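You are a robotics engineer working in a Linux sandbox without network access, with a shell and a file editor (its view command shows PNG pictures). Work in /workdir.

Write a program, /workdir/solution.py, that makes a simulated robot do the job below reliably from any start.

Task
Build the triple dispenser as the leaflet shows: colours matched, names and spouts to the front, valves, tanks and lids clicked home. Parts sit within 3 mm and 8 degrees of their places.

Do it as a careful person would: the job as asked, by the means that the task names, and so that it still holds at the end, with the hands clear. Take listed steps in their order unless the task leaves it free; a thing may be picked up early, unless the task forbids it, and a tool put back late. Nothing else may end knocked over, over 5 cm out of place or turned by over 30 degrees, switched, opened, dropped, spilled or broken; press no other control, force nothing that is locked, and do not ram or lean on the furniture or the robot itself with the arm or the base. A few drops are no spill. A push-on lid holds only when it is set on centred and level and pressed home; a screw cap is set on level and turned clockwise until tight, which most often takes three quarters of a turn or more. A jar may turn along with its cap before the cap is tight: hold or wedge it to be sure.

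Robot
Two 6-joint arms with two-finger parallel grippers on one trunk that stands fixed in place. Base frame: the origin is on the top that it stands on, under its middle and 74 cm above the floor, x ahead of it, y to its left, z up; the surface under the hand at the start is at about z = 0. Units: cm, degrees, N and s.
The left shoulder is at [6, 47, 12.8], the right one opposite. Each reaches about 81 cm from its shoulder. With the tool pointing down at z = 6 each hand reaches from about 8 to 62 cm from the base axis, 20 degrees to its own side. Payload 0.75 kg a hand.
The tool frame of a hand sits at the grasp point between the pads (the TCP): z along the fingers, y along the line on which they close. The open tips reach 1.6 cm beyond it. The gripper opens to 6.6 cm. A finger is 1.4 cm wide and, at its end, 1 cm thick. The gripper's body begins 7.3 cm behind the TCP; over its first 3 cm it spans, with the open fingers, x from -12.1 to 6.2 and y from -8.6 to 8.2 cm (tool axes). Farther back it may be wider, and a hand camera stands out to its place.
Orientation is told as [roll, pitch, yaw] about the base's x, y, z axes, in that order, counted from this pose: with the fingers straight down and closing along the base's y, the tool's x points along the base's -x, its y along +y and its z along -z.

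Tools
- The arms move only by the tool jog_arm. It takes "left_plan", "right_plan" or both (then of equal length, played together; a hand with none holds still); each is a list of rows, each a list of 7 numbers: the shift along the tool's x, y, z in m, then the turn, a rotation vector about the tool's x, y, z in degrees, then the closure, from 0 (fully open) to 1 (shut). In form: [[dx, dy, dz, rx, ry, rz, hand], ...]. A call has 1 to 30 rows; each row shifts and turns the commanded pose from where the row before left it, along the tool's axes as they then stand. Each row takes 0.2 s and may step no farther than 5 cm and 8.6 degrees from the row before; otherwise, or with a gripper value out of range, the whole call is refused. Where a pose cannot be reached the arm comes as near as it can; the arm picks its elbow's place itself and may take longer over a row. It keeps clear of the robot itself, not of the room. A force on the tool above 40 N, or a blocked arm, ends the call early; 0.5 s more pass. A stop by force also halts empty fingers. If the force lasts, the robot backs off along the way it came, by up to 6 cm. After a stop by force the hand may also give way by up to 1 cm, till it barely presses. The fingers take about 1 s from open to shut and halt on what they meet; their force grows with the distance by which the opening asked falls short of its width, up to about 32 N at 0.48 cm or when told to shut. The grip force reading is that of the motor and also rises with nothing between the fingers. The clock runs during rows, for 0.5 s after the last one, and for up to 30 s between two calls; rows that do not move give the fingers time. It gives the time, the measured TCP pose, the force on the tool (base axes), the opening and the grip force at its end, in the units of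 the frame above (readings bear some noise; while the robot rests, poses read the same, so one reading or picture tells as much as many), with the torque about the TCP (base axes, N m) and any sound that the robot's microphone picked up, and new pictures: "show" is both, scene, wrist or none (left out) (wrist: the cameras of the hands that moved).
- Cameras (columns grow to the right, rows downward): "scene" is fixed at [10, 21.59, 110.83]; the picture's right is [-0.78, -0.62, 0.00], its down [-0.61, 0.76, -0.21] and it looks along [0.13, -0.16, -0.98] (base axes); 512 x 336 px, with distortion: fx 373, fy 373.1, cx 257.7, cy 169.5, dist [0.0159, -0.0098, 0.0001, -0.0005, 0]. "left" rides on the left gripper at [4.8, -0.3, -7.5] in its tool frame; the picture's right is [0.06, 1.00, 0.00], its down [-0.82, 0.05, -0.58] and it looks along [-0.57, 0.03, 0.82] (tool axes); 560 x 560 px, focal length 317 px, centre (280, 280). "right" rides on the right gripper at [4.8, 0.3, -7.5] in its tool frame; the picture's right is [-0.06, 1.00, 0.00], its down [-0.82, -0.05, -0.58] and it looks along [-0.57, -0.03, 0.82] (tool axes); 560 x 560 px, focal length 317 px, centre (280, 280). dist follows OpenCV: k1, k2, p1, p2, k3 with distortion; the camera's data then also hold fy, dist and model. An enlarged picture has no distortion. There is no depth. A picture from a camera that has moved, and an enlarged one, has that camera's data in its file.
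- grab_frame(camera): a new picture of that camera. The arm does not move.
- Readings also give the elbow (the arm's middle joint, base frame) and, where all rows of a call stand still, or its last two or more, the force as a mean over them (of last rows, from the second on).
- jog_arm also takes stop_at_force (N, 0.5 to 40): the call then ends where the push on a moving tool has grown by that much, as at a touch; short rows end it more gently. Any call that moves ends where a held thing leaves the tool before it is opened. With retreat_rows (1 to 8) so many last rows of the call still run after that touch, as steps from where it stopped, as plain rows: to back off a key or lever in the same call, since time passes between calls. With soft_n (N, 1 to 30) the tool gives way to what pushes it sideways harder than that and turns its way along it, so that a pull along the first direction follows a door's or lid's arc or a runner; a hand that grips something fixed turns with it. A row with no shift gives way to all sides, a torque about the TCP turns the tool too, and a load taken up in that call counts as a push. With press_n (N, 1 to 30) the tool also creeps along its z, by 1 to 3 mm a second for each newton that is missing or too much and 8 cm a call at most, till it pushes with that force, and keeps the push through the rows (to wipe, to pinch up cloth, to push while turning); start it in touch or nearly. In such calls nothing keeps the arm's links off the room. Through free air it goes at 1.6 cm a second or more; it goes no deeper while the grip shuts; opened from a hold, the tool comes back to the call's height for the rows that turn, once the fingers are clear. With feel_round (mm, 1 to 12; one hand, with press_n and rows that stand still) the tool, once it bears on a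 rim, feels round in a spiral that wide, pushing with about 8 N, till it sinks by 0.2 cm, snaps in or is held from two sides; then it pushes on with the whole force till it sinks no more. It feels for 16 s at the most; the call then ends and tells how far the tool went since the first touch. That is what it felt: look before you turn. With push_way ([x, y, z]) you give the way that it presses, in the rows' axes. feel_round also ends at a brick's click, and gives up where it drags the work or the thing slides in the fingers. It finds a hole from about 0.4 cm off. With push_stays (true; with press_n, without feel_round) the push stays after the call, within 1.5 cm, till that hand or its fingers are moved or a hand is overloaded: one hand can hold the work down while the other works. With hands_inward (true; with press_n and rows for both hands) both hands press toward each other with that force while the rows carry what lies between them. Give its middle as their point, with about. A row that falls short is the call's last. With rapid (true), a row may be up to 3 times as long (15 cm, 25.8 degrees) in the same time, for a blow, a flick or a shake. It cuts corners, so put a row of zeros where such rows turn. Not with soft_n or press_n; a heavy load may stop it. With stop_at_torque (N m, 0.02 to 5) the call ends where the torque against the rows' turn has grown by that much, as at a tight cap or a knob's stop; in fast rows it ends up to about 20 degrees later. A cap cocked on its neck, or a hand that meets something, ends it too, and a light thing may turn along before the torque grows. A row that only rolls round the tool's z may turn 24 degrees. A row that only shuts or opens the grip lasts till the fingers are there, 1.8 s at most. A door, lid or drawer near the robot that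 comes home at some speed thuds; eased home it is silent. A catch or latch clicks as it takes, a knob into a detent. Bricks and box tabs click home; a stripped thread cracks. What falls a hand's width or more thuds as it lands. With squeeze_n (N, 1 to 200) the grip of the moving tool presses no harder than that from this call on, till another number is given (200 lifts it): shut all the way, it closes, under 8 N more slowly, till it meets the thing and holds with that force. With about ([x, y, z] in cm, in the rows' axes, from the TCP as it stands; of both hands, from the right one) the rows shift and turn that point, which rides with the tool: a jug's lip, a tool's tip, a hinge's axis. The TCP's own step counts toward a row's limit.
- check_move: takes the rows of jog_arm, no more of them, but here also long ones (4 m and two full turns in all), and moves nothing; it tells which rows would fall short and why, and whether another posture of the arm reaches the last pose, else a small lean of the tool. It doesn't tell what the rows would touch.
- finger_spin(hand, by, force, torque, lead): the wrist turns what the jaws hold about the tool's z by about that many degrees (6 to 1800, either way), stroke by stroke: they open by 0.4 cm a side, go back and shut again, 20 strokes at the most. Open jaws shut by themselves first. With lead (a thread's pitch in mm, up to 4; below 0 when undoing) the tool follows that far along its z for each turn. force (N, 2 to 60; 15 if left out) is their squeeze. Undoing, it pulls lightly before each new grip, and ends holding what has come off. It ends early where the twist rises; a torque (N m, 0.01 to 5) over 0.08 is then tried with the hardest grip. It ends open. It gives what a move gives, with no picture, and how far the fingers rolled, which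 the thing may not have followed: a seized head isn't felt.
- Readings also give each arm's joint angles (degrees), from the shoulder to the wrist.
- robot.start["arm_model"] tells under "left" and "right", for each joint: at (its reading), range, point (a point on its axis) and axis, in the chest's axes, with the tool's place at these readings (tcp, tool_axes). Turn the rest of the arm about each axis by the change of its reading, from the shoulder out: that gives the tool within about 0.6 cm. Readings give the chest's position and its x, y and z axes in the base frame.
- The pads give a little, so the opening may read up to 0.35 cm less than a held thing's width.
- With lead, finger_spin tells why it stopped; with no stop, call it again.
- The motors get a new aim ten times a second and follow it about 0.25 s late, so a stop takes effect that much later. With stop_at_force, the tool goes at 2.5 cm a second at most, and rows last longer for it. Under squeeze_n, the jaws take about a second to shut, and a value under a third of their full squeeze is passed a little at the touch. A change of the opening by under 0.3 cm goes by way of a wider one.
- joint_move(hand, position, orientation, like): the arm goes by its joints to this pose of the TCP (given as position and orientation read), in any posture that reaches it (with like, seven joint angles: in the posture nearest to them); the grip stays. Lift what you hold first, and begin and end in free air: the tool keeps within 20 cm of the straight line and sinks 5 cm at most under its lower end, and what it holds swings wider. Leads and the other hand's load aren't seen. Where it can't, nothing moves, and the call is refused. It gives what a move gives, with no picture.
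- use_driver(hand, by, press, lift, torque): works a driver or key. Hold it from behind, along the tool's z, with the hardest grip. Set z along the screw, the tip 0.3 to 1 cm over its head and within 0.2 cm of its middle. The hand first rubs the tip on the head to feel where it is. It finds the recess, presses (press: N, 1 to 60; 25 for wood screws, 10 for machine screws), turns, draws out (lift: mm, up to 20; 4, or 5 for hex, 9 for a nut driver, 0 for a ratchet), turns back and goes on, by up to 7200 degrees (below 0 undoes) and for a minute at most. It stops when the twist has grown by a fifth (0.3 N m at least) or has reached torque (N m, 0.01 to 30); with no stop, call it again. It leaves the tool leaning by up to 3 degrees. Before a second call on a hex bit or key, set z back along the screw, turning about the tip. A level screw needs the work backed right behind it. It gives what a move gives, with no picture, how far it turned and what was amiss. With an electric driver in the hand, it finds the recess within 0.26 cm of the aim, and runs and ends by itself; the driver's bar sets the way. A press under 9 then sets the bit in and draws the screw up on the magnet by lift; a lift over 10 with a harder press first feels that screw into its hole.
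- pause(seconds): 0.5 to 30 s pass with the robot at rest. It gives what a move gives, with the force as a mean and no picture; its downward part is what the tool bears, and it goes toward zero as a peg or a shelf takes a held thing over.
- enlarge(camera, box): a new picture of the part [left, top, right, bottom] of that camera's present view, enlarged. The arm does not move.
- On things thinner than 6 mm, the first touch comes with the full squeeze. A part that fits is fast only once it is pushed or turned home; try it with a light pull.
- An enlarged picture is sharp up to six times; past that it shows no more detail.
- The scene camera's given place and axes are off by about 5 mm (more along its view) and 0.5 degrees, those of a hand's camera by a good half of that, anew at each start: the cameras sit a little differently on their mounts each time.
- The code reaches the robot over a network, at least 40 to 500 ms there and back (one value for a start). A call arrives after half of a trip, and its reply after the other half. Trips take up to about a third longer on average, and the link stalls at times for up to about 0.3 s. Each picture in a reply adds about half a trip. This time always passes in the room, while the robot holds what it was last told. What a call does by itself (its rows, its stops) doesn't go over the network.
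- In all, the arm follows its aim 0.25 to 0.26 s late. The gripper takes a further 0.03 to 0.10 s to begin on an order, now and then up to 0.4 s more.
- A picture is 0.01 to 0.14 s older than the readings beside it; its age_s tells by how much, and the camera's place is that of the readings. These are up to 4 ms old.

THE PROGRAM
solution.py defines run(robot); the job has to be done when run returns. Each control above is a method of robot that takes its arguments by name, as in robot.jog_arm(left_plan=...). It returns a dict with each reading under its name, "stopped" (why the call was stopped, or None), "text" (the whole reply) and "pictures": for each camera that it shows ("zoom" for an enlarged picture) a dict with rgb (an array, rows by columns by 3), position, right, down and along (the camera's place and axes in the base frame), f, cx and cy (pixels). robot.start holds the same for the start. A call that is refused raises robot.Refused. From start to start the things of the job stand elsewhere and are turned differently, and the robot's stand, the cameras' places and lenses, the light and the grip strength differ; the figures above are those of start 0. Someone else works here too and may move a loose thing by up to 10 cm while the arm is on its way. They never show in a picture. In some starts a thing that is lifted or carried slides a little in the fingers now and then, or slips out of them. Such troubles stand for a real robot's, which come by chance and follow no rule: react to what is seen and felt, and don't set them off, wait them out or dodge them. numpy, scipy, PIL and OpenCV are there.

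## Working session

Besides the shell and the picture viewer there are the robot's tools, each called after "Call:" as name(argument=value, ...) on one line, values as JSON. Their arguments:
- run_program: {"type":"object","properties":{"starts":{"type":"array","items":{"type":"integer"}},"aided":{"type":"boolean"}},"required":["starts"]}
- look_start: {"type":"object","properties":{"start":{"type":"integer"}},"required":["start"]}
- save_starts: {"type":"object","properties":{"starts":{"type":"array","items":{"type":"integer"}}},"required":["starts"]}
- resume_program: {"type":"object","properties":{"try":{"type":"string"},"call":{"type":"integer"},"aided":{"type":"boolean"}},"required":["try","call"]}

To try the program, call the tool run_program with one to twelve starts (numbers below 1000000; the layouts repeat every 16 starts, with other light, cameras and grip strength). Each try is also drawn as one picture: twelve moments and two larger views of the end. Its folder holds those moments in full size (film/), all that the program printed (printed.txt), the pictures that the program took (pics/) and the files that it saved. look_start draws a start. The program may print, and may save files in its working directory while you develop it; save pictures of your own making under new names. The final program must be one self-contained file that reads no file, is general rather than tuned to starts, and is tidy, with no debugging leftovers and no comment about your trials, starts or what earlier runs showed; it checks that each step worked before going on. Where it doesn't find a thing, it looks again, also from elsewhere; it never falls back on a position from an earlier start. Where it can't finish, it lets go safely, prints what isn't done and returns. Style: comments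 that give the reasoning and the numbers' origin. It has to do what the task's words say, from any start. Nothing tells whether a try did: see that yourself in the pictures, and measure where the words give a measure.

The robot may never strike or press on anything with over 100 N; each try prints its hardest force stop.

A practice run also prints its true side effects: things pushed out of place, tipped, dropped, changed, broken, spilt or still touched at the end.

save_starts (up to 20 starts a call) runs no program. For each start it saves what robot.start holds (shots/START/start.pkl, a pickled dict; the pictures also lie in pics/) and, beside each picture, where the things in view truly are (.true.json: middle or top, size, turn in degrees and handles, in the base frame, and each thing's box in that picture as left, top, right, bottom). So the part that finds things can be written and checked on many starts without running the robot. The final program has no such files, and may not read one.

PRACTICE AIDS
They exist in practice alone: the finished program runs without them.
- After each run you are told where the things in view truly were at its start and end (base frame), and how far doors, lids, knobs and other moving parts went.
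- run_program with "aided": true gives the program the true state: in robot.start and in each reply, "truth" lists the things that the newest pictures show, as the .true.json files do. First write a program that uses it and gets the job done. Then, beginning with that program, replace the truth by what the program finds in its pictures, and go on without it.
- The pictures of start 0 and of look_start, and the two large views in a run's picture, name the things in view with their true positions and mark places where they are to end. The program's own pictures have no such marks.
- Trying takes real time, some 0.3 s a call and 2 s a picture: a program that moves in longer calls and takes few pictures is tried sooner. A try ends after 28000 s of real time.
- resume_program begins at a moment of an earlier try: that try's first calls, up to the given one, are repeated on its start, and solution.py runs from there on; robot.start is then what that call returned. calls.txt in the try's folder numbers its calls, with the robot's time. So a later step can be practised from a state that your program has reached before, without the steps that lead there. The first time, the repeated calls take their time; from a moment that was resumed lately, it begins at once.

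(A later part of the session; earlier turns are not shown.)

Call:
run_program(starts=[226,227,228,229,230,231,232,233,234,235,236,237])

```text
start 226: the program ran to its end; ended at 289 s after 175 calls; force stops 0; side effects: triple valve soap is still touched; picture: runs/065_start226/film.png
truly, at the start (base frame, cm): name plate middle [41.2, 0.3, 1.2], turned -171.0 degrees; rubber seal middle [59.2, 54.8, 0.5], turned 148.0 degrees; strainer middle [50.4, -15.4, 1.5], turned -110.0 degrees; name plate middle [16.5, -9.5, 1.2], turned 164.0 degrees; rubber seal middle [47.2, 29.0, 0.5], turned -23.0 degrees; strainer middle [44.7, -25.7, 1.5], turned -166.0 degrees; name plate middle [42.3, 5.5, 1.2], turned 2.0 degrees; strainer middle [47.7, -7.2, 1.5], turned 91.0 degrees; dosing valve middle [26.6, 56.5, 2.6], turned -108.0 degrees; dispenser tank middle [33.9, 42.4, 4.0], turned -87.0 degrees; tank lid middle [25.7, -23.2, 1.2], turned -142.0 degrees; dosing valve middle [17.6, 32.9, 2.6], turned -79.0 degrees; dispenser tank middle [48.1, 44.2, 4.0], turned -105.0 degrees; tank lid middle [26.4, -5.5, 1.2], turned -80.0 degrees; dosing valve middle [21.9, 43.6, 2.6], turned -81.0 degrees; dispenser tank middle [38.9, 29.5, 4.0], turned -120.0 degrees
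truly, at the end (base frame, cm): name plate middle [22.3, 23.6, 1.8], turned -90.0 degrees; rubber seal middle [59.2, 54.8, 0.5], turned 148.0 degrees; strainer middle [50.4, -15.4, 1.5], turned -110.0 degrees; name plate middle [22.3, 15.1, 1.8], turned -90.0 degrees; rubber seal middle [47.2, 29.0, 0.5], turned -23.0 degrees; strainer middle [44.7, -25.7, 1.5], turned -166.0 degrees; name plate middle [22.3, 6.5, 1.8], turned -90.0 degrees; rubber seal middle [47.2, 59.6, 0.5], turned 26.0 degrees; strainer middle [47.7, -7.2, 1.5], turned 91.0 degrees; dosing valve middle [30.1, 23.5, 5.4], turned -90.0 degrees; dispenser tank middle [33.9, 42.4, 4.0], turned -87.0 degrees; tank lid middle [25.7, -23.2, 1.2], turned -142.0 degrees; dosing valve middle [17.6, 32.9, 2.6], turned -79.0 degrees; dispenser tank middle [48.1, 44.2, 4.0], turned -105.0 degrees; tank lid middle [26.4, -5.5, 1.2], turned -80.0 degrees; dosing valve middle [21.9, 43.6, 2.6], turned -81.0 degrees
base [31.64 15.19 -0.06  0.08] n 18 least 9 fronts? 1 t 97.0
CRASH AttributeError("'functools.partial' object has no attribute '__code__'")
b.pla l16 wedge1; g.pla l0 x2 wedge1
owed 0 0.996 cpu 70

start 227: the program ran to its end; ended at 580 s after 355 calls; force stops 0; side effects: triple valve shampoo is still touched; picture: runs/065_start227/film.png
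truly, at the start (base frame, cm): name plate middle [25.9, -28.7, 1.2], turned 62.0 degrees; rubber seal middle [53.4, 49.4, 0.5], turned 150.0 degrees; strainer middle [20.1, 6.1, 1.5], turned -56.0 degrees; name plate middle [51.5, -9.8, 1.2], turned 132.0 degrees; rubber seal middle [37.2, 27.1, 0.5], turned 146.0 degrees; strainer middle [46.7, 18.3, 1.5], turned -60.0 degrees; name plate middle [51.8, -3.0, 1.2], turned -152.0 degrees; rubber seal middle [38.0, 34.9, 0.5], turned 89.0 degrees; strainer middle [56.8, -18.5, 1.5], turned 5.0 degrees; dosing valve middle [19.6, 38.5, 2.6], turned -64.0 degrees; dispenser tank middle [47.5, 38.3, 4.0], turned -104.0 degrees; tank lid middle [43.1, -30.0, 1.2], turned 62.0 degrees; dosing valve middle [28.7, 29.0, 2.6], turned -72.0 degrees; dispenser tank middle [34.8, 54.8, 4.0], turned -98.0 degrees; tank lid middle [43.9, -4.4, 1.2], turned -117.0 degrees; dosing valve middle [36.1, 41.7, 2.6], turned -74.0 degrees
truly, at the end (base frame, cm): name plate middle [27.2, 18.5, 1.8], turned -90.0 degrees; rubber seal middle [53.4, 49.4, 0.5], turned 150.0 degrees; strainer middle [20.1, 6.1, 1.5], turned -56.0 degrees; name plate middle [27.3, 10.0, 1.8], turned -90.0 degrees; rubber seal middle [37.2, 27.1, 0.5], turned 146.0 degrees; strainer middle [46.7, 18.3, 1.5], turned -60.0 degrees; name plate middle [27.3, 1.5, 1.8], turned -90.0 degrees; rubber seal middle [38.0, 34.9, 0.5], turned 89.0 degrees; strainer middle [56.8, -18.5, 1.5], turned 5.0 degrees; dosing valve middle [19.6, 38.5, 2.6], turned -64.0 degrees; dispenser tank middle [47.5, 38.3, 4.0], turned -104.0 degrees; tank lid middle [43.1, -30.0, 1.2], turned 62.0 degrees; dosing valve middle [35.1, 10.0, 5.4], turned -90.0 degrees; dispenser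 tank middle [34.8, 54.8, 4.0], turned -98.0 degrees; tank lid middle [43.9, -4.4, 1.2], turned -117.0 degrees; dosing valve middle [36.1, 41.7, 2.6], turned -74.0 degrees
base [36.92  9.77  0.03 -0.48] n 18 least 17 fronts? 0 t 110.8
CRASH AttributeError("'functools.partial' object has no attribute '__code__'")
!pla c170 wedge0 wedge0 wedge0 wedge0 wedge0; <orange plate does not go in.>; !val c319 ; <there is no room for hand at blu>
owed 0 0.996 cpu 111

start 228: the program ran to its end; ended at 304 s after 176 calls; force stops 0; side effects: triple valve soap is still touched; picture: runs/065_start228/film.png
truly, at the start (base frame, cm): name plate middle [32.7, -19.8, 1.2], turned 107.0 degrees; rubber seal middle [33.3, 56.7, 0.5], turned 90.0 degrees; name plate middle [19.8, -14.7, 1.2], turned -59.0 degrees; rubber seal middle [18.3, 8.4, 0.5], turned 143.0 degrees; strainer middle [53.4, -28.7, 1.5], turned -129.0 degrees; name plate middle [46.2, -7.8, 1.2], turned -81.0 degrees; rubber seal middle [44.7, 24.4, 0.5], turned -62.0 degrees; strainer middle [49.9, 8.5, 1.5], turned -125.0 degrees; dosing valve middle [22.1, 50.5, 2.6], turned -78.0 degrees; dispenser tank middle [42.4, 39.6, 4.0], turned -62.0 degrees; tank lid middle [40.8, -30.7, 1.2], turned 103.0 degrees; dosing valve middle [21.3, 26.7, 2.6], turned -96.0 degrees; dispenser tank middle [47.5, 51.0, 4.0], turned -162.0 degrees; tank lid middle [29.5, -11.2, 1.2], turned -14.0 degrees; dosing valve middle [29.7, 37.5, 2.6], turned -121.0 degrees; dispenser tank middle [47.9, 31.7, 4.0], turned 85.0 degrees
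truly, at the end (base frame, cm): name plate middle [27.3, 18.5, 1.8], turned -90.0 degrees; strainer middle [22.1, -27.9, 1.5], turned -103.0 degrees; name plate middle [27.3, 10.0, 1.8], turned -90.0 degrees; rubber seal middle [18.3, 8.4, 0.5], turned 143.0 degrees; strainer middle [53.4, -28.7, 1.5], turned -129.0 degrees; name plate middle [27.3, 1.5, 1.8], turned -90.0 degrees; rubber seal middle [44.7, 24.4, 0.5], turned -62.0 degrees; strainer middle [49.9, 8.5, 1.5], turned -125.0 degrees; dosing valve middle [35.1, 18.5, 5.4], turned -90.0 degrees; dispenser tank middle [42.4, 39.6, 4.0], turned -62.0 degrees; tank lid middle [40.8, -30.7, 1.2], turned 103.0 degrees; dosing valve middle [21.3, 26.7, 2.6], turned -96.0 degrees; dispenser tank middle [47.5, 51.0, 4.0], turned -162.0 degrees; tank lid middle [29.5, -11.2, 1.2], turned -14.0 degrees; dosing valve middle [29.7, 37.5, 2.6], turned -121.0 degrees; dispenser tank middle [47.9, 31.7, 4.0], turned 85.0 degrees
base [36.76  9.51 -0.09 -0.33] n 18 least 15 fronts? 2 t 98.6
CRASH AttributeError("'functools.partial' object has no attribute '__code__'")

owed 0 0.996 cpu 73

start 229: the program ran to its end; ended at 330 s after 195 calls; force stops 0; side effects: triple valve soap is still touched; picture: runs/065_start229/film.png
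truly, at the start (base frame, cm): name plate middle [14.1, -26.2, 1.2], turned -143.0 degrees; rubber seal middle [17.3, 15.7, 0.5], turned -140.0 degrees; strainer middle [17.5, -2.9, 1.5], turned -115.0 degrees; name plate middle [45.6, -29.7, 1.2], turned -103.0 degrees; rubber seal middle [50.7, 24.9, 0.5], turned -133.0 degrees; strainer middle [51.9, -5.5, 1.5], turned 165.0 degrees; name plate middle [54.3, -13.5, 1.2], turned 102.0 degrees; rubber seal middle [19.4, 24.3, 0.5], turned 120.0 degrees; strainer middle [60.3, -12.2, 1.5], turned -9.0 degrees; dosing valve middle [19.7, 40.0, 2.6], turned -124.0 degrees; tank lid middle [29.3, -22.6, 1.2], turned 87.0 degrees; dosing valve middle [30.4, 30.7, 2.6], turned -94.0 degrees; dispenser tank middle [51.0, 51.0, 4.0], turned -111.0 degrees; tank lid middle [32.2, -13.1, 1.2], turned -77.0 degrees; dosing valve middle [32.5, 44.5, 2.6], turned 21.0 degrees; dispenser tank middle [51.1, 32.0, 4.0], turned -96.0 degrees
truly, at the end (base frame, cm): name plate middle [27.3, 18.5, 1.8], turned -90.0 degrees; rubber seal middle [17.3, 15.7, 0.5], turned -140.0 degrees; strainer middle [17.5, -2.9, 1.5], turned -115.0 degrees; name plate middle [27.3, 10.0, 1.8], turned -90.0 degrees; rubber seal middle [50.7, 24.9, 0.5], turned -133.0 degrees; strainer middle [51.9, -5.5, 1.5], turned 165.0 degrees; name plate middle [27.3, 1.5, 1.8], turned -90.0 degrees; rubber seal middle [19.4, 24.3, 0.5], turned 120.0 degrees; strainer middle [60.3, -12.2, 1.5], turned -9.0 degrees; dosing valve middle [35.1, 18.5, 5.4], turned -90.0 degrees; dispenser tank middle [45.4, 39.6, 4.0], turned -64.0 degrees; tank lid middle [29.3, -22.6, 1.2], turned 87.0 degrees; dosing valve middle [30.4, 30.7, 2.6], turned -94.0 degrees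; dispenser tank middle [51.0, 51.0, 4.0], turned -111.0 degrees; tank lid middle [32.2, -13.1, 1.2], turned -77.0 degrees; dispenser tank middle [51.1, 32.0, 4.0], turned -96.0 degrees
base [36.10 10.02 -0.08  0.29] n 18 least 18 fronts? 1 t 98.8
CRASH AttributeError("'functools.partial' object has no attribute '__code__'")
!pla c124 ; <blue plate is not where it was.>; b.pla r-40 x2 wedge1
owed 0 0.996 cpu 82

start 230: the program ran to its end; ended at 351 s after 176 calls; force stops 0; side effects: triple valve soap is still touched; picture: runs/065_start230/film.png
truly, at the start (base frame, cm): name plate middle [21.3, 1.8, 1.2], turned 176.0 degrees; rubber seal middle [21.4, -14.1, 0.5], turned 20.0 degrees; strainer middle [62.9, -25.4, 1.5], turned -171.0 degrees; name plate middle [14.0, -7.1, 1.2], turned -82.0 degrees; rubber seal middle [22.0, -3.5, 0.5], turned -147.0 degrees; strainer middle [44.5, 2.5, 1.5], turned -62.0 degrees; name plate middle [59.2, -17.5, 1.2], turned 41.0 degrees; rubber seal middle [44.2, 11.0, 0.5], turned 52.0 degrees; strainer middle [31.0, -25.8, 1.5], turned -126.0 degrees; dosing valve middle [34.2, 40.4, 2.6], turned -105.0 degrees; dispenser tank middle [39.7, 29.1, 4.0], turned -65.0 degrees; tank lid middle [37.8, -44.0, 1.2], turned 33.0 degrees; dosing valve middle [23.3, 19.3, 2.6], turned -84.0 degrees; dispenser tank middle [47.2, 38.1, 4.0], turned -124.0 degrees; tank lid middle [45.0, -14.1, 1.2], turned -109.0 degrees; dosing valve middle [26.4, 28.2, 2.6], turned -104.0 degrees
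truly, at the end (base frame, cm): name plate middle [27.3, 8.5, 1.8], turned -90.0 degrees; rubber seal middle [21.4, -14.1, 0.5], turned 20.0 degrees; strainer middle [62.9, -25.4, 1.5], turned -171.0 degrees; name plate middle [27.3, 0.0, 1.8], turned -90.0 degrees; rubber seal middle [22.0, -3.5, 0.5], turned -147.0 degrees; strainer middle [44.5, 2.5, 1.5], turned -62.0 degrees; name plate middle [27.3, -8.5, 1.8], turned -90.0 degrees; strainer middle [31.0, -25.8, 1.5], turned -126.0 degrees; dosing valve middle [35.1, 8.5, 5.4], turned -90.0 degrees; dispenser tank middle [39.7, 29.1, 4.0], turned -65.0 degrees; tank lid middle [37.8, -44.0, 1.2], turned 33.0 degrees; dosing valve middle [23.3, 19.3, 2.6], turned -84.0 degrees; dispenser tank middle [47.2, 38.1, 4.0], turned -124.0 degrees; tank lid middle [45.0, -14.1, 1.2], turned -109.0 degrees; dosing valve middle [26.4, 28.2, 2.6], turned -104.0 degrees; dispenser tank middle [41.3, 20.2, 4.0], turned 121.0 degrees
base [36.24  0.21 -0.05  0.19] n 18 least 17 fronts? 1 t 114.2
CRASH AttributeError("'functools.partial' object has no attribute '__code__'")
o.pla r-16 wedge1; b.pla l0 wedge0 ease16>1; g.pla l0 wedge1
owed 0 0.996 cpu 66

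start 231: the program ran to its end; ended at 284 s after 172 calls; force stops 0; side effects: triple valve gel is still touched; picture: runs/065_start231/film.png
truly, at the start (base frame, cm): name plate middle [41.3, -1.7, 1.2], turned 35.0 degrees; rubber seal middle [54.4, 49.4, 0.5], turned 102.0 degrees; strainer middle [18.9, -25.4, 1.5], turned -148.0 degrees; name plate middle [39.6, -17.1, 1.2], turned -85.0 degrees; rubber seal middle [49.1, 40.0, 0.5], turned -53.0 degrees; strainer middle [42.2, 16.5, 1.5], turned -70.0 degrees; name plate middle [53.7, -23.6, 1.2], turned 4.0 degrees; rubber seal middle [34.0, 50.5, 0.5], turned 107.0 degrees; strainer middle [23.6, -4.8, 1.5], turned -179.0 degrees; dosing valve middle [19.5, 52.2, 2.6], turned -107.0 degrees; dispenser tank middle [33.5, 41.5, 4.0], turned -85.0 degrees; tank lid middle [36.0, -26.0, 1.2], turned -84.0 degrees; dosing valve middle [21.8, 34.7, 2.6], turned -66.0 degrees; dispenser tank middle [34.8, 59.5, 4.0], turned -91.0 degrees; tank lid middle [31.9, -5.5, 1.2], turned -83.0 degrees; dosing valve middle [23.0, 44.3, 2.6], turned -97.0 degrees
truly, at the end (base frame, cm): name plate middle [22.3, 23.5, 1.8], turned -90.0 degrees; rubber seal middle [54.4, 49.4, 0.5], turned 102.0 degrees; strainer middle [18.9, -25.4, 1.5], turned -148.0 degrees; name plate middle [22.3, 15.0, 1.8], turned -90.0 degrees; rubber seal middle [49.1, 40.0, 0.5], turned -53.0 degrees; strainer middle [42.2, 16.5, 1.5], turned -70.0 degrees; name plate middle [22.3, 6.5, 1.8], turned -90.0 degrees; rubber seal middle [34.0, 50.5, 0.5], turned 107.0 degrees; strainer middle [23.6, -4.8, 1.5], turned -179.0 degrees; dosing valve middle [19.5, 52.2, 2.6], turned -107.0 degrees; dispenser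 tank middle [33.5, 41.5, 4.0], turned -85.0 degrees; tank lid middle [36.0, -26.0, 1.2], turned -84.0 degrees; dosing valve middle [21.8, 34.7, 2.6], turned -66.0 degrees; dispenser tank middle [34.8, 59.5, 4.0], turned -91.0 degrees; tank lid middle [31.9, -5.5, 1.2], turned -83.0 degrees; dosing valve middle [30.1, 6.5, 5.4], turned -90.0 degrees
base [31.61 15.40 -0.03  0.48] n 18 least 17 fronts? 1 t 92.0
CRASH AttributeError("'functools.partial' object has no attribute '__code__'")

owed 0 0.996 cpu 74

start 232: the program ran to its end; ended at 290 s after 172 calls; force stops 0; side effects: triple valve gel is still touched; picture: runs/065_start232/film.png
truly, at the start (base frame, cm): name plate middle [22.6, 15.8, 1.2], turned -23.0 degrees; rubber seal middle [44.4, 14.3, 0.5], turned 138.0 degrees; strainer middle [51.4, 22.3, 1.5], turned 1.0 degrees; name plate middle [50.8, -24.7, 1.2], turned 159.0 degrees; rubber seal middle [47.7, 56.3, 0.5], turned -58.0 degrees; strainer middle [16.6, -5.8, 1.5], turned 77.0 degrees; name plate middle [21.2, 3.1, 1.2], turned -40.0 degrees; rubber seal middle [44.9, 20.4, 0.5], turned -51.0 degrees; strainer middle [16.5, -14.9, 1.5], turned 121.0 degrees; dosing valve middle [31.6, 52.1, 2.6], turned -84.0 degrees; dispenser tank middle [39.9, 46.9, 4.0], turned -78.0 degrees; tank lid middle [33.3, -20.4, 1.2], turned -42.0 degrees; dosing valve middle [18.3, 32.9, 2.6], turned -102.0 degrees; dispenser tank middle [59.8, 42.8, 4.0], turned -105.0 degrees; tank lid middle [46.7, 3.5, 1.2], turned 59.0 degrees; dosing valve middle [27.9, 41.0, 2.6], turned -80.0 degrees
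truly, at the end (base frame, cm): name plate middle [27.3, 23.5, 1.8], turned -90.0 degrees; strainer middle [51.4, 22.3, 1.5], turned 1.0 degrees; name plate middle [27.3, 15.0, 1.8], turned -90.0 degrees; rubber seal middle [47.7, 56.3, 0.5], turned -58.0 degrees; strainer middle [16.6, -5.8, 1.5], turned 77.0 degrees; name plate middle [27.3, 6.5, 1.8], turned -90.0 degrees; strainer middle [16.5, -14.9, 1.5], turned 121.0 degrees; dispenser tank middle [39.9, 46.9, 4.0], turned -78.0 degrees; tank lid middle [33.3, -20.4, 1.2], turned -42.0 degrees; dosing valve middle [18.3, 32.9, 2.6], turned -102.0 degrees; dispenser tank middle [59.8, 42.8, 4.0], turned -105.0 degrees; tank lid middle [46.7, 3.5, 1.2], turned 59.0 degrees; dosing valve middle [35.1, 6.5, 5.4], turned -90.0 degrees; dispenser tank middle [43.9, 31.9, 4.0], turned -135.0 degrees; tank lid middle [41.2, -11.3, 1.2], turned 97.0 degrees; dispenser leaflet middle [68.2, 11.3, 13.3], turned -90.0 degrees
base [36.25 15.63 -0.07  0.46] n 18 least 20 fronts? 1 t 97.4
CRASH AttributeError("'functools.partial' object has no attribute '__code__'")
g.pla r-32 wedge1
owed 0 0.996 cpu 74

start 233: the program ran to its end; ended at 329 s after 211 calls; force stops 0; side effects: triple valve gel is still touched; picture: runs/065_start233/film.png
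truly, at the start (base frame, cm): name plate middle [12.8, -19.1, 1.2], turned 150.0 degrees; rubber seal middle [25.1, 43.2, 0.5], turned -89.0 degrees; strainer middle [23.0, -6.3, 1.5], turned 94.0 degrees; name plate middle [14.9, 11.2, 1.2], turned 158.0 degrees; rubber seal middle [37.8, 20.8, 0.5], turned -171.0 degrees; strainer middle [25.0, -24.3, 1.5], turned 62.0 degrees; name plate middle [51.0, -26.4, 1.2], turned 9.0 degrees; rubber seal middle [53.1, 44.7, 0.5], turned -74.0 degrees; strainer middle [42.0, 10.0, 1.5], turned -102.0 degrees; dosing valve middle [28.5, 54.3, 2.6], turned 157.0 degrees; dispenser tank middle [52.1, 38.6, 4.0], turned -4.0 degrees; tank lid middle [41.5, -30.6, 1.2], turned -176.0 degrees; dosing valve middle [17.6, 36.0, 2.6], turned -80.0 degrees; dispenser tank middle [40.4, 49.9, 4.0], turned -109.0 degrees; tank lid middle [41.0, -4.8, 1.2], turned -107.0 degrees; dosing valve middle [28.2, 36.2, 2.6], turned -57.0 degrees
truly, at the end (base frame, cm): name plate middle [22.3, 23.5, 1.8], turned -90.0 degrees; strainer middle [23.0, -6.3, 1.5], turned 94.0 degrees; name plate middle [22.3, 15.0, 1.8], turned -90.0 degrees; rubber seal middle [37.8, 20.8, 0.5], turned -171.0 degrees; strainer middle [25.0, -24.3, 1.5], turned 62.0 degrees; name plate middle [22.3, 6.5, 1.8], turned -90.0 degrees; rubber seal middle [53.1, 44.7, 0.5], turned -74.0 degrees; strainer middle [42.0, 10.0, 1.5], turned -102.0 degrees; dosing valve middle [28.5, 54.3, 2.6], turned 157.0 degrees; dispenser tank middle [52.1, 38.6, 4.0], turned -4.0 degrees; tank lid middle [41.5, -30.6, 1.2], turned -176.0 degrees; dosing valve middle [17.6, 36.0, 2.6], turned -80.0 degrees; dispenser tank middle [40.4, 49.9, 4.0], turned -109.0 degrees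; tank lid middle [41.0, -4.8, 1.2], turned -107.0 degrees; dosing valve middle [30.1, 6.5, 5.4], turned -90.0 degrees; dispenser tank middle [43.9, 35.7, 4.0], turned -111.0 degrees
base [31.61 15.02 -0.14  0.14] n 18 least 17 fronts? 0 t 98.4
CRASH AttributeError("'functools.partial' object has no attribute '__code__'")
o.pla r0 wedge1; b.pla l0 x2 wedge0 ease16>9
owed 0 0.996 cpu 73

start 234: the program ran to its end; ended at 347 s after 180 calls; force stops 0; side effects: triple valve soap is still touched; picture: runs/065_start234/film.png
truly, at the start (base frame, cm): name plate middle [49.9, -11.7, 1.2], turned -57.0 degrees; rubber seal middle [51.3, -1.4, 0.5], turned -23.0 degrees; strainer middle [44.2, -0.2, 1.5], turned -130.0 degrees; name plate middle [62.6, -30.4, 1.2], turned 174.0 degrees; rubber seal middle [31.7, 33.7, 0.5], turned 176.0 degrees; strainer middle [14.1, -8.3, 1.5], turned 142.0 degrees; name plate middle [23.1, -4.1, 1.2], turned 67.0 degrees; rubber seal middle [46.4, 16.1, 0.5], turned -177.0 degrees; strainer middle [35.9, -50.2, 1.5], turned 23.0 degrees; dosing valve middle [18.3, 32.6, 2.6], turned -102.0 degrees; dispenser tank middle [39.8, 21.3, 4.0], turned -84.0 degrees; tank lid middle [49.9, -30.2, 1.2], turned -53.0 degrees; dosing valve middle [19.4, 9.3, 2.6], turned -139.0 degrees; dispenser tank middle [46.4, 29.1, 4.0], turned -79.0 degrees; tank lid middle [38.3, -19.0, 1.2], turned 133.0 degrees; dosing valve middle [18.1, 19.2, 2.6], turned 17.0 degrees
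truly, at the end (base frame, cm): name plate middle [27.3, 8.5, 1.8], turned -90.0 degrees; rubber seal middle [51.3, -1.4, 0.5], turned -23.0 degrees; strainer middle [44.2, -0.2, 1.5], turned -130.0 degrees; name plate middle [27.3, 0.0, 1.8], turned -90.0 degrees; rubber seal middle [31.7, 33.7, 0.5], turned 176.0 degrees; strainer middle [14.1, -8.3, 1.5], turned 142.0 degrees; name plate middle [27.3, -8.5, 1.8], turned -90.0 degrees; strainer middle [35.9, -50.2, 1.5], turned 23.0 degrees; dosing valve middle [35.1, 8.5, 5.4], turned -90.0 degrees; dispenser tank middle [39.8, 21.3, 4.0], turned -84.0 degrees; tank lid middle [49.9, -30.2, 1.2], turned -53.0 degrees; dosing valve middle [19.4, 9.3, 2.6], turned -139.0 degrees; dispenser tank middle [46.4, 29.1, 4.0], turned -79.0 degrees; tank lid middle [38.3, -19.0, 1.2], turned 133.0 degrees; dosing valve middle [18.1, 19.2, 2.6], turned 17.0 degrees; dispenser tank middle [46.3, 9.9, 4.0], turned -68.0 degrees
base [36.16 -0.52 -0.01 -0.60] n 18 least 17 fronts? 1 t 113.4
CRASH AttributeError("'functools.partial' object has no attribute '__code__'")
o.pla r0 wedge1; b.pla r-8 wedge0 ease16>8
owed 0 0.996 cpu 75

start 235: the program ran to its end; ended at 302 s after 176 calls; force stops 0; side effects: triple valve gel is still touched; picture: runs/065_start235/film.png
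truly, at the start (base frame, cm): name plate middle [17.8, -23.3, 1.2], turned 150.0 degrees; rubber seal middle [53.9, 3.9, 0.5], turned -169.0 degrees; strainer middle [49.8, -16.3, 1.5], turned -50.0 degrees; name plate middle [53.0, -25.2, 1.2], turned -170.0 degrees; rubber seal middle [50.7, 56.0, 0.5], turned -76.0 degrees; strainer middle [16.0, 2.0, 1.5], turned 50.0 degrees; name plate middle [24.6, -20.6, 1.2], turned 104.0 degrees; rubber seal middle [52.5, 17.2, 0.5], turned 21.0 degrees; strainer middle [46.5, 0.8, 1.5], turned 20.0 degrees; dosing valve middle [30.9, 50.6, 2.6], turned 137.0 degrees; dispenser tank middle [54.5, 39.5, 4.0], turned -112.0 degrees; tank lid middle [44.1, -35.7, 1.2], turned -118.0 degrees; dosing valve middle [33.2, 29.0, 2.6], turned -62.0 degrees; dispenser tank middle [46.5, 50.1, 4.0], turned -101.0 degrees; tank lid middle [36.1, -11.5, 1.2], turned 175.0 degrees; dosing valve middle [31.6, 39.4, 2.6], turned -82.0 degrees
truly, at the end (base frame, cm): name plate middle [27.3, 18.5, 1.8], turned -90.0 degrees; rubber seal middle [53.9, 3.9, 0.5], turned -169.0 degrees; strainer middle [49.8, -16.3, 1.5], turned -50.0 degrees; name plate middle [27.3, 10.0, 1.8], turned -90.0 degrees; rubber seal middle [50.7, 56.0, 0.5], turned -76.0 degrees; strainer middle [16.0, 2.0, 1.5], turned 50.0 degrees; name plate middle [27.3, 1.5, 1.8], turned -90.0 degrees; rubber seal middle [52.5, 17.2, 0.5], turned 21.0 degrees; strainer middle [46.5, 0.8, 1.5], turned 20.0 degrees; dosing valve middle [30.9, 50.6, 2.6], turned 137.0 degrees; dispenser tank middle [54.5, 39.5, 4.0], turned -112.0 degrees; tank lid middle [44.1, -35.7, 1.2], turned -118.0 degrees; dosing valve middle [33.2, 29.0, 2.6], turned -62.0 degrees; dispenser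 tank middle [46.5, 50.1, 4.0], turned -101.0 degrees; tank lid middle [36.1, -11.5, 1.2], turned 175.0 degrees; dosing valve middle [35.1, 1.5, 5.4], turned -90.0 degrees
base [36.65  9.71 -0.10 -0.74] n 17 least 14 fronts? 1 t 100.8
CRASH AttributeError("'functools.partial' object has no attribute '__code__'")
g.pla r-16 x3
owed 0 0.996 cpu 77

start 236: the program ran to its end; ended at 315 s after 172 calls; force stops 0; side effects: triple valve shampoo is still touched; picture: runs/065_start236/film.png
truly, at the start (base frame, cm): name plate middle [17.5, 3.0, 1.2], turned -28.0 degrees; rubber seal middle [25.0, 48.5, 0.5], turned 35.0 degrees; strainer middle [50.3, 24.6, 1.5], turned -146.0 degrees; name plate middle [54.1, -11.5, 1.2], turned -109.0 degrees; rubber seal middle [43.5, 23.2, 0.5], turned -110.0 degrees; strainer middle [45.4, 1.8, 1.5], turned -66.0 degrees; name plate middle [23.6, -10.6, 1.2], turned -144.0 degrees; rubber seal middle [21.0, 21.3, 0.5], turned -178.0 degrees; strainer middle [35.1, -21.1, 1.5], turned -72.0 degrees; dosing valve middle [21.7, 37.0, 2.6], turned -4.0 degrees; dispenser tank middle [57.3, 36.2, 4.0], turned -86.0 degrees; tank lid middle [50.7, -29.9, 1.2], turned -25.0 degrees; dosing valve middle [30.9, 30.5, 2.6], turned -103.0 degrees; dispenser tank middle [54.5, 47.3, 4.0], turned -63.0 degrees; tank lid middle [31.9, -9.7, 1.2], turned -67.0 degrees; dosing valve middle [30.3, 39.6, 2.6], turned -79.0 degrees
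truly, at the end (base frame, cm): name plate middle [27.3, 18.5, 1.8], turned -90.0 degrees; strainer middle [50.3, 24.6, 1.5], turned -146.0 degrees; name plate middle [27.3, 10.0, 1.8], turned -90.0 degrees; strainer middle [45.4, 1.8, 1.5], turned -66.0 degrees; name plate middle [27.3, 1.5, 1.8], turned -90.0 degrees; rubber seal middle [21.0, 21.3, 0.5], turned -178.0 degrees; strainer middle [35.1, -21.1, 1.5], turned -72.0 degrees; dosing valve middle [21.7, 37.0, 2.6], turned -4.0 degrees; dispenser tank middle [57.3, 36.2, 4.0], turned -86.0 degrees; tank lid middle [50.7, -29.9, 1.2], turned -25.0 degrees; dosing valve middle [35.1, 10.0, 5.4], turned -90.0 degrees; dispenser tank middle [54.5, 47.3, 4.0], turned -63.0 degrees; tank lid middle [31.9, -9.7, 1.2], turned -67.0 degrees; dispenser tank middle [40.8, 31.5, 4.0], turned -126.0 degrees; tank lid middle [43.1, -7.9, 1.2], turned -122.0 degrees; dispenser leaflet middle [67.9, 10.0, 13.3], turned -90.0 degrees
base [36.58  9.72 -0.04 -0.56] n 18 least 20 fronts? 0 t 105.7
CRASH AttributeError("'functools.partial' object has no attribute '__code__'")
!pla c114 ; <blue plate is not where it was.>
owed 0 0.996 cpu 78

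start 237: the program ran to its end; ended at 361 s after 193 calls; force stops 0; side effects: triple valve soap is still touched; picture: runs/065_start237/film.png
truly, at the start (base frame, cm): name plate middle [43.3, 13.6, 1.2], turned -69.0 degrees; rubber seal middle [53.4, -2.1, 0.5], turned -44.0 degrees; strainer middle [48.5, -9.3, 1.5], turned 121.0 degrees; name plate middle [56.3, -18.7, 1.2], turned 40.0 degrees; rubber seal middle [48.9, 22.4, 0.5], turned -58.0 degrees; strainer middle [53.0, -34.3, 1.5], turned -77.0 degrees; name plate middle [47.0, -26.5, 1.2], turned 141.0 degrees; rubber seal middle [53.0, 28.5, 0.5], turned 157.0 degrees; strainer middle [46.0, 3.6, 1.5], turned 178.0 degrees; dosing valve middle [23.9, 47.5, 2.6], turned -80.0 degrees; dispenser tank middle [40.8, 42.3, 4.0], turned -4.0 degrees; tank lid middle [27.4, -18.0, 1.2], turned 84.0 degrees; dosing valve middle [32.2, 31.1, 2.6], turned -66.0 degrees; dispenser tank middle [51.3, 48.7, 4.0], turned 9.0 degrees; tank lid middle [39.8, -10.7, 1.2], turned -81.0 degrees; dosing valve middle [17.7, 28.5, 2.6], turned -62.0 degrees
truly, at the end (base frame, cm): name plate middle [27.3, 18.5, 1.8], turned -90.0 degrees; rubber seal middle [53.4, -2.1, 0.5], turned -44.0 degrees; strainer middle [48.5, -9.3, 1.5], turned 121.0 degrees; name plate middle [27.3, 10.0, 1.8], turned -90.0 degrees; rubber seal middle [48.9, 22.4, 0.5], turned -58.0 degrees; strainer middle [53.0, -34.3, 1.5], turned -77.0 degrees; name plate middle [27.3, 1.5, 1.8], turned -90.0 degrees; rubber seal middle [53.0, 28.5, 0.5], turned 157.0 degrees; strainer middle [46.0, 3.6, 1.5], turned 178.0 degrees; dosing valve middle [35.2, 18.5, 5.4], turned -90.0 degrees; dispenser tank middle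 [40.8, 42.3, 4.0], turned -4.0 degrees; tank lid middle [27.4, -18.0, 1.2], turned 84.0 degrees; dosing valve middle [32.2, 31.1, 2.6], turned -66.0 degrees; dispenser tank middle [51.3, 48.7, 4.0], turned 9.0 degrees; tank lid middle [39.8, -10.7, 1.2], turned -81.0 degrees; dosing valve middle [17.7, 28.5, 2.6], turned -62.0 degrees
base [36.29 10.22  0.01  0.33] n 18 least 14 fronts? 0 t 111.6
CRASH AttributeError("'functools.partial' object has no attribute '__code__'")
o.pla r0 wedge1
owed 0 0.996 cpu 73
```

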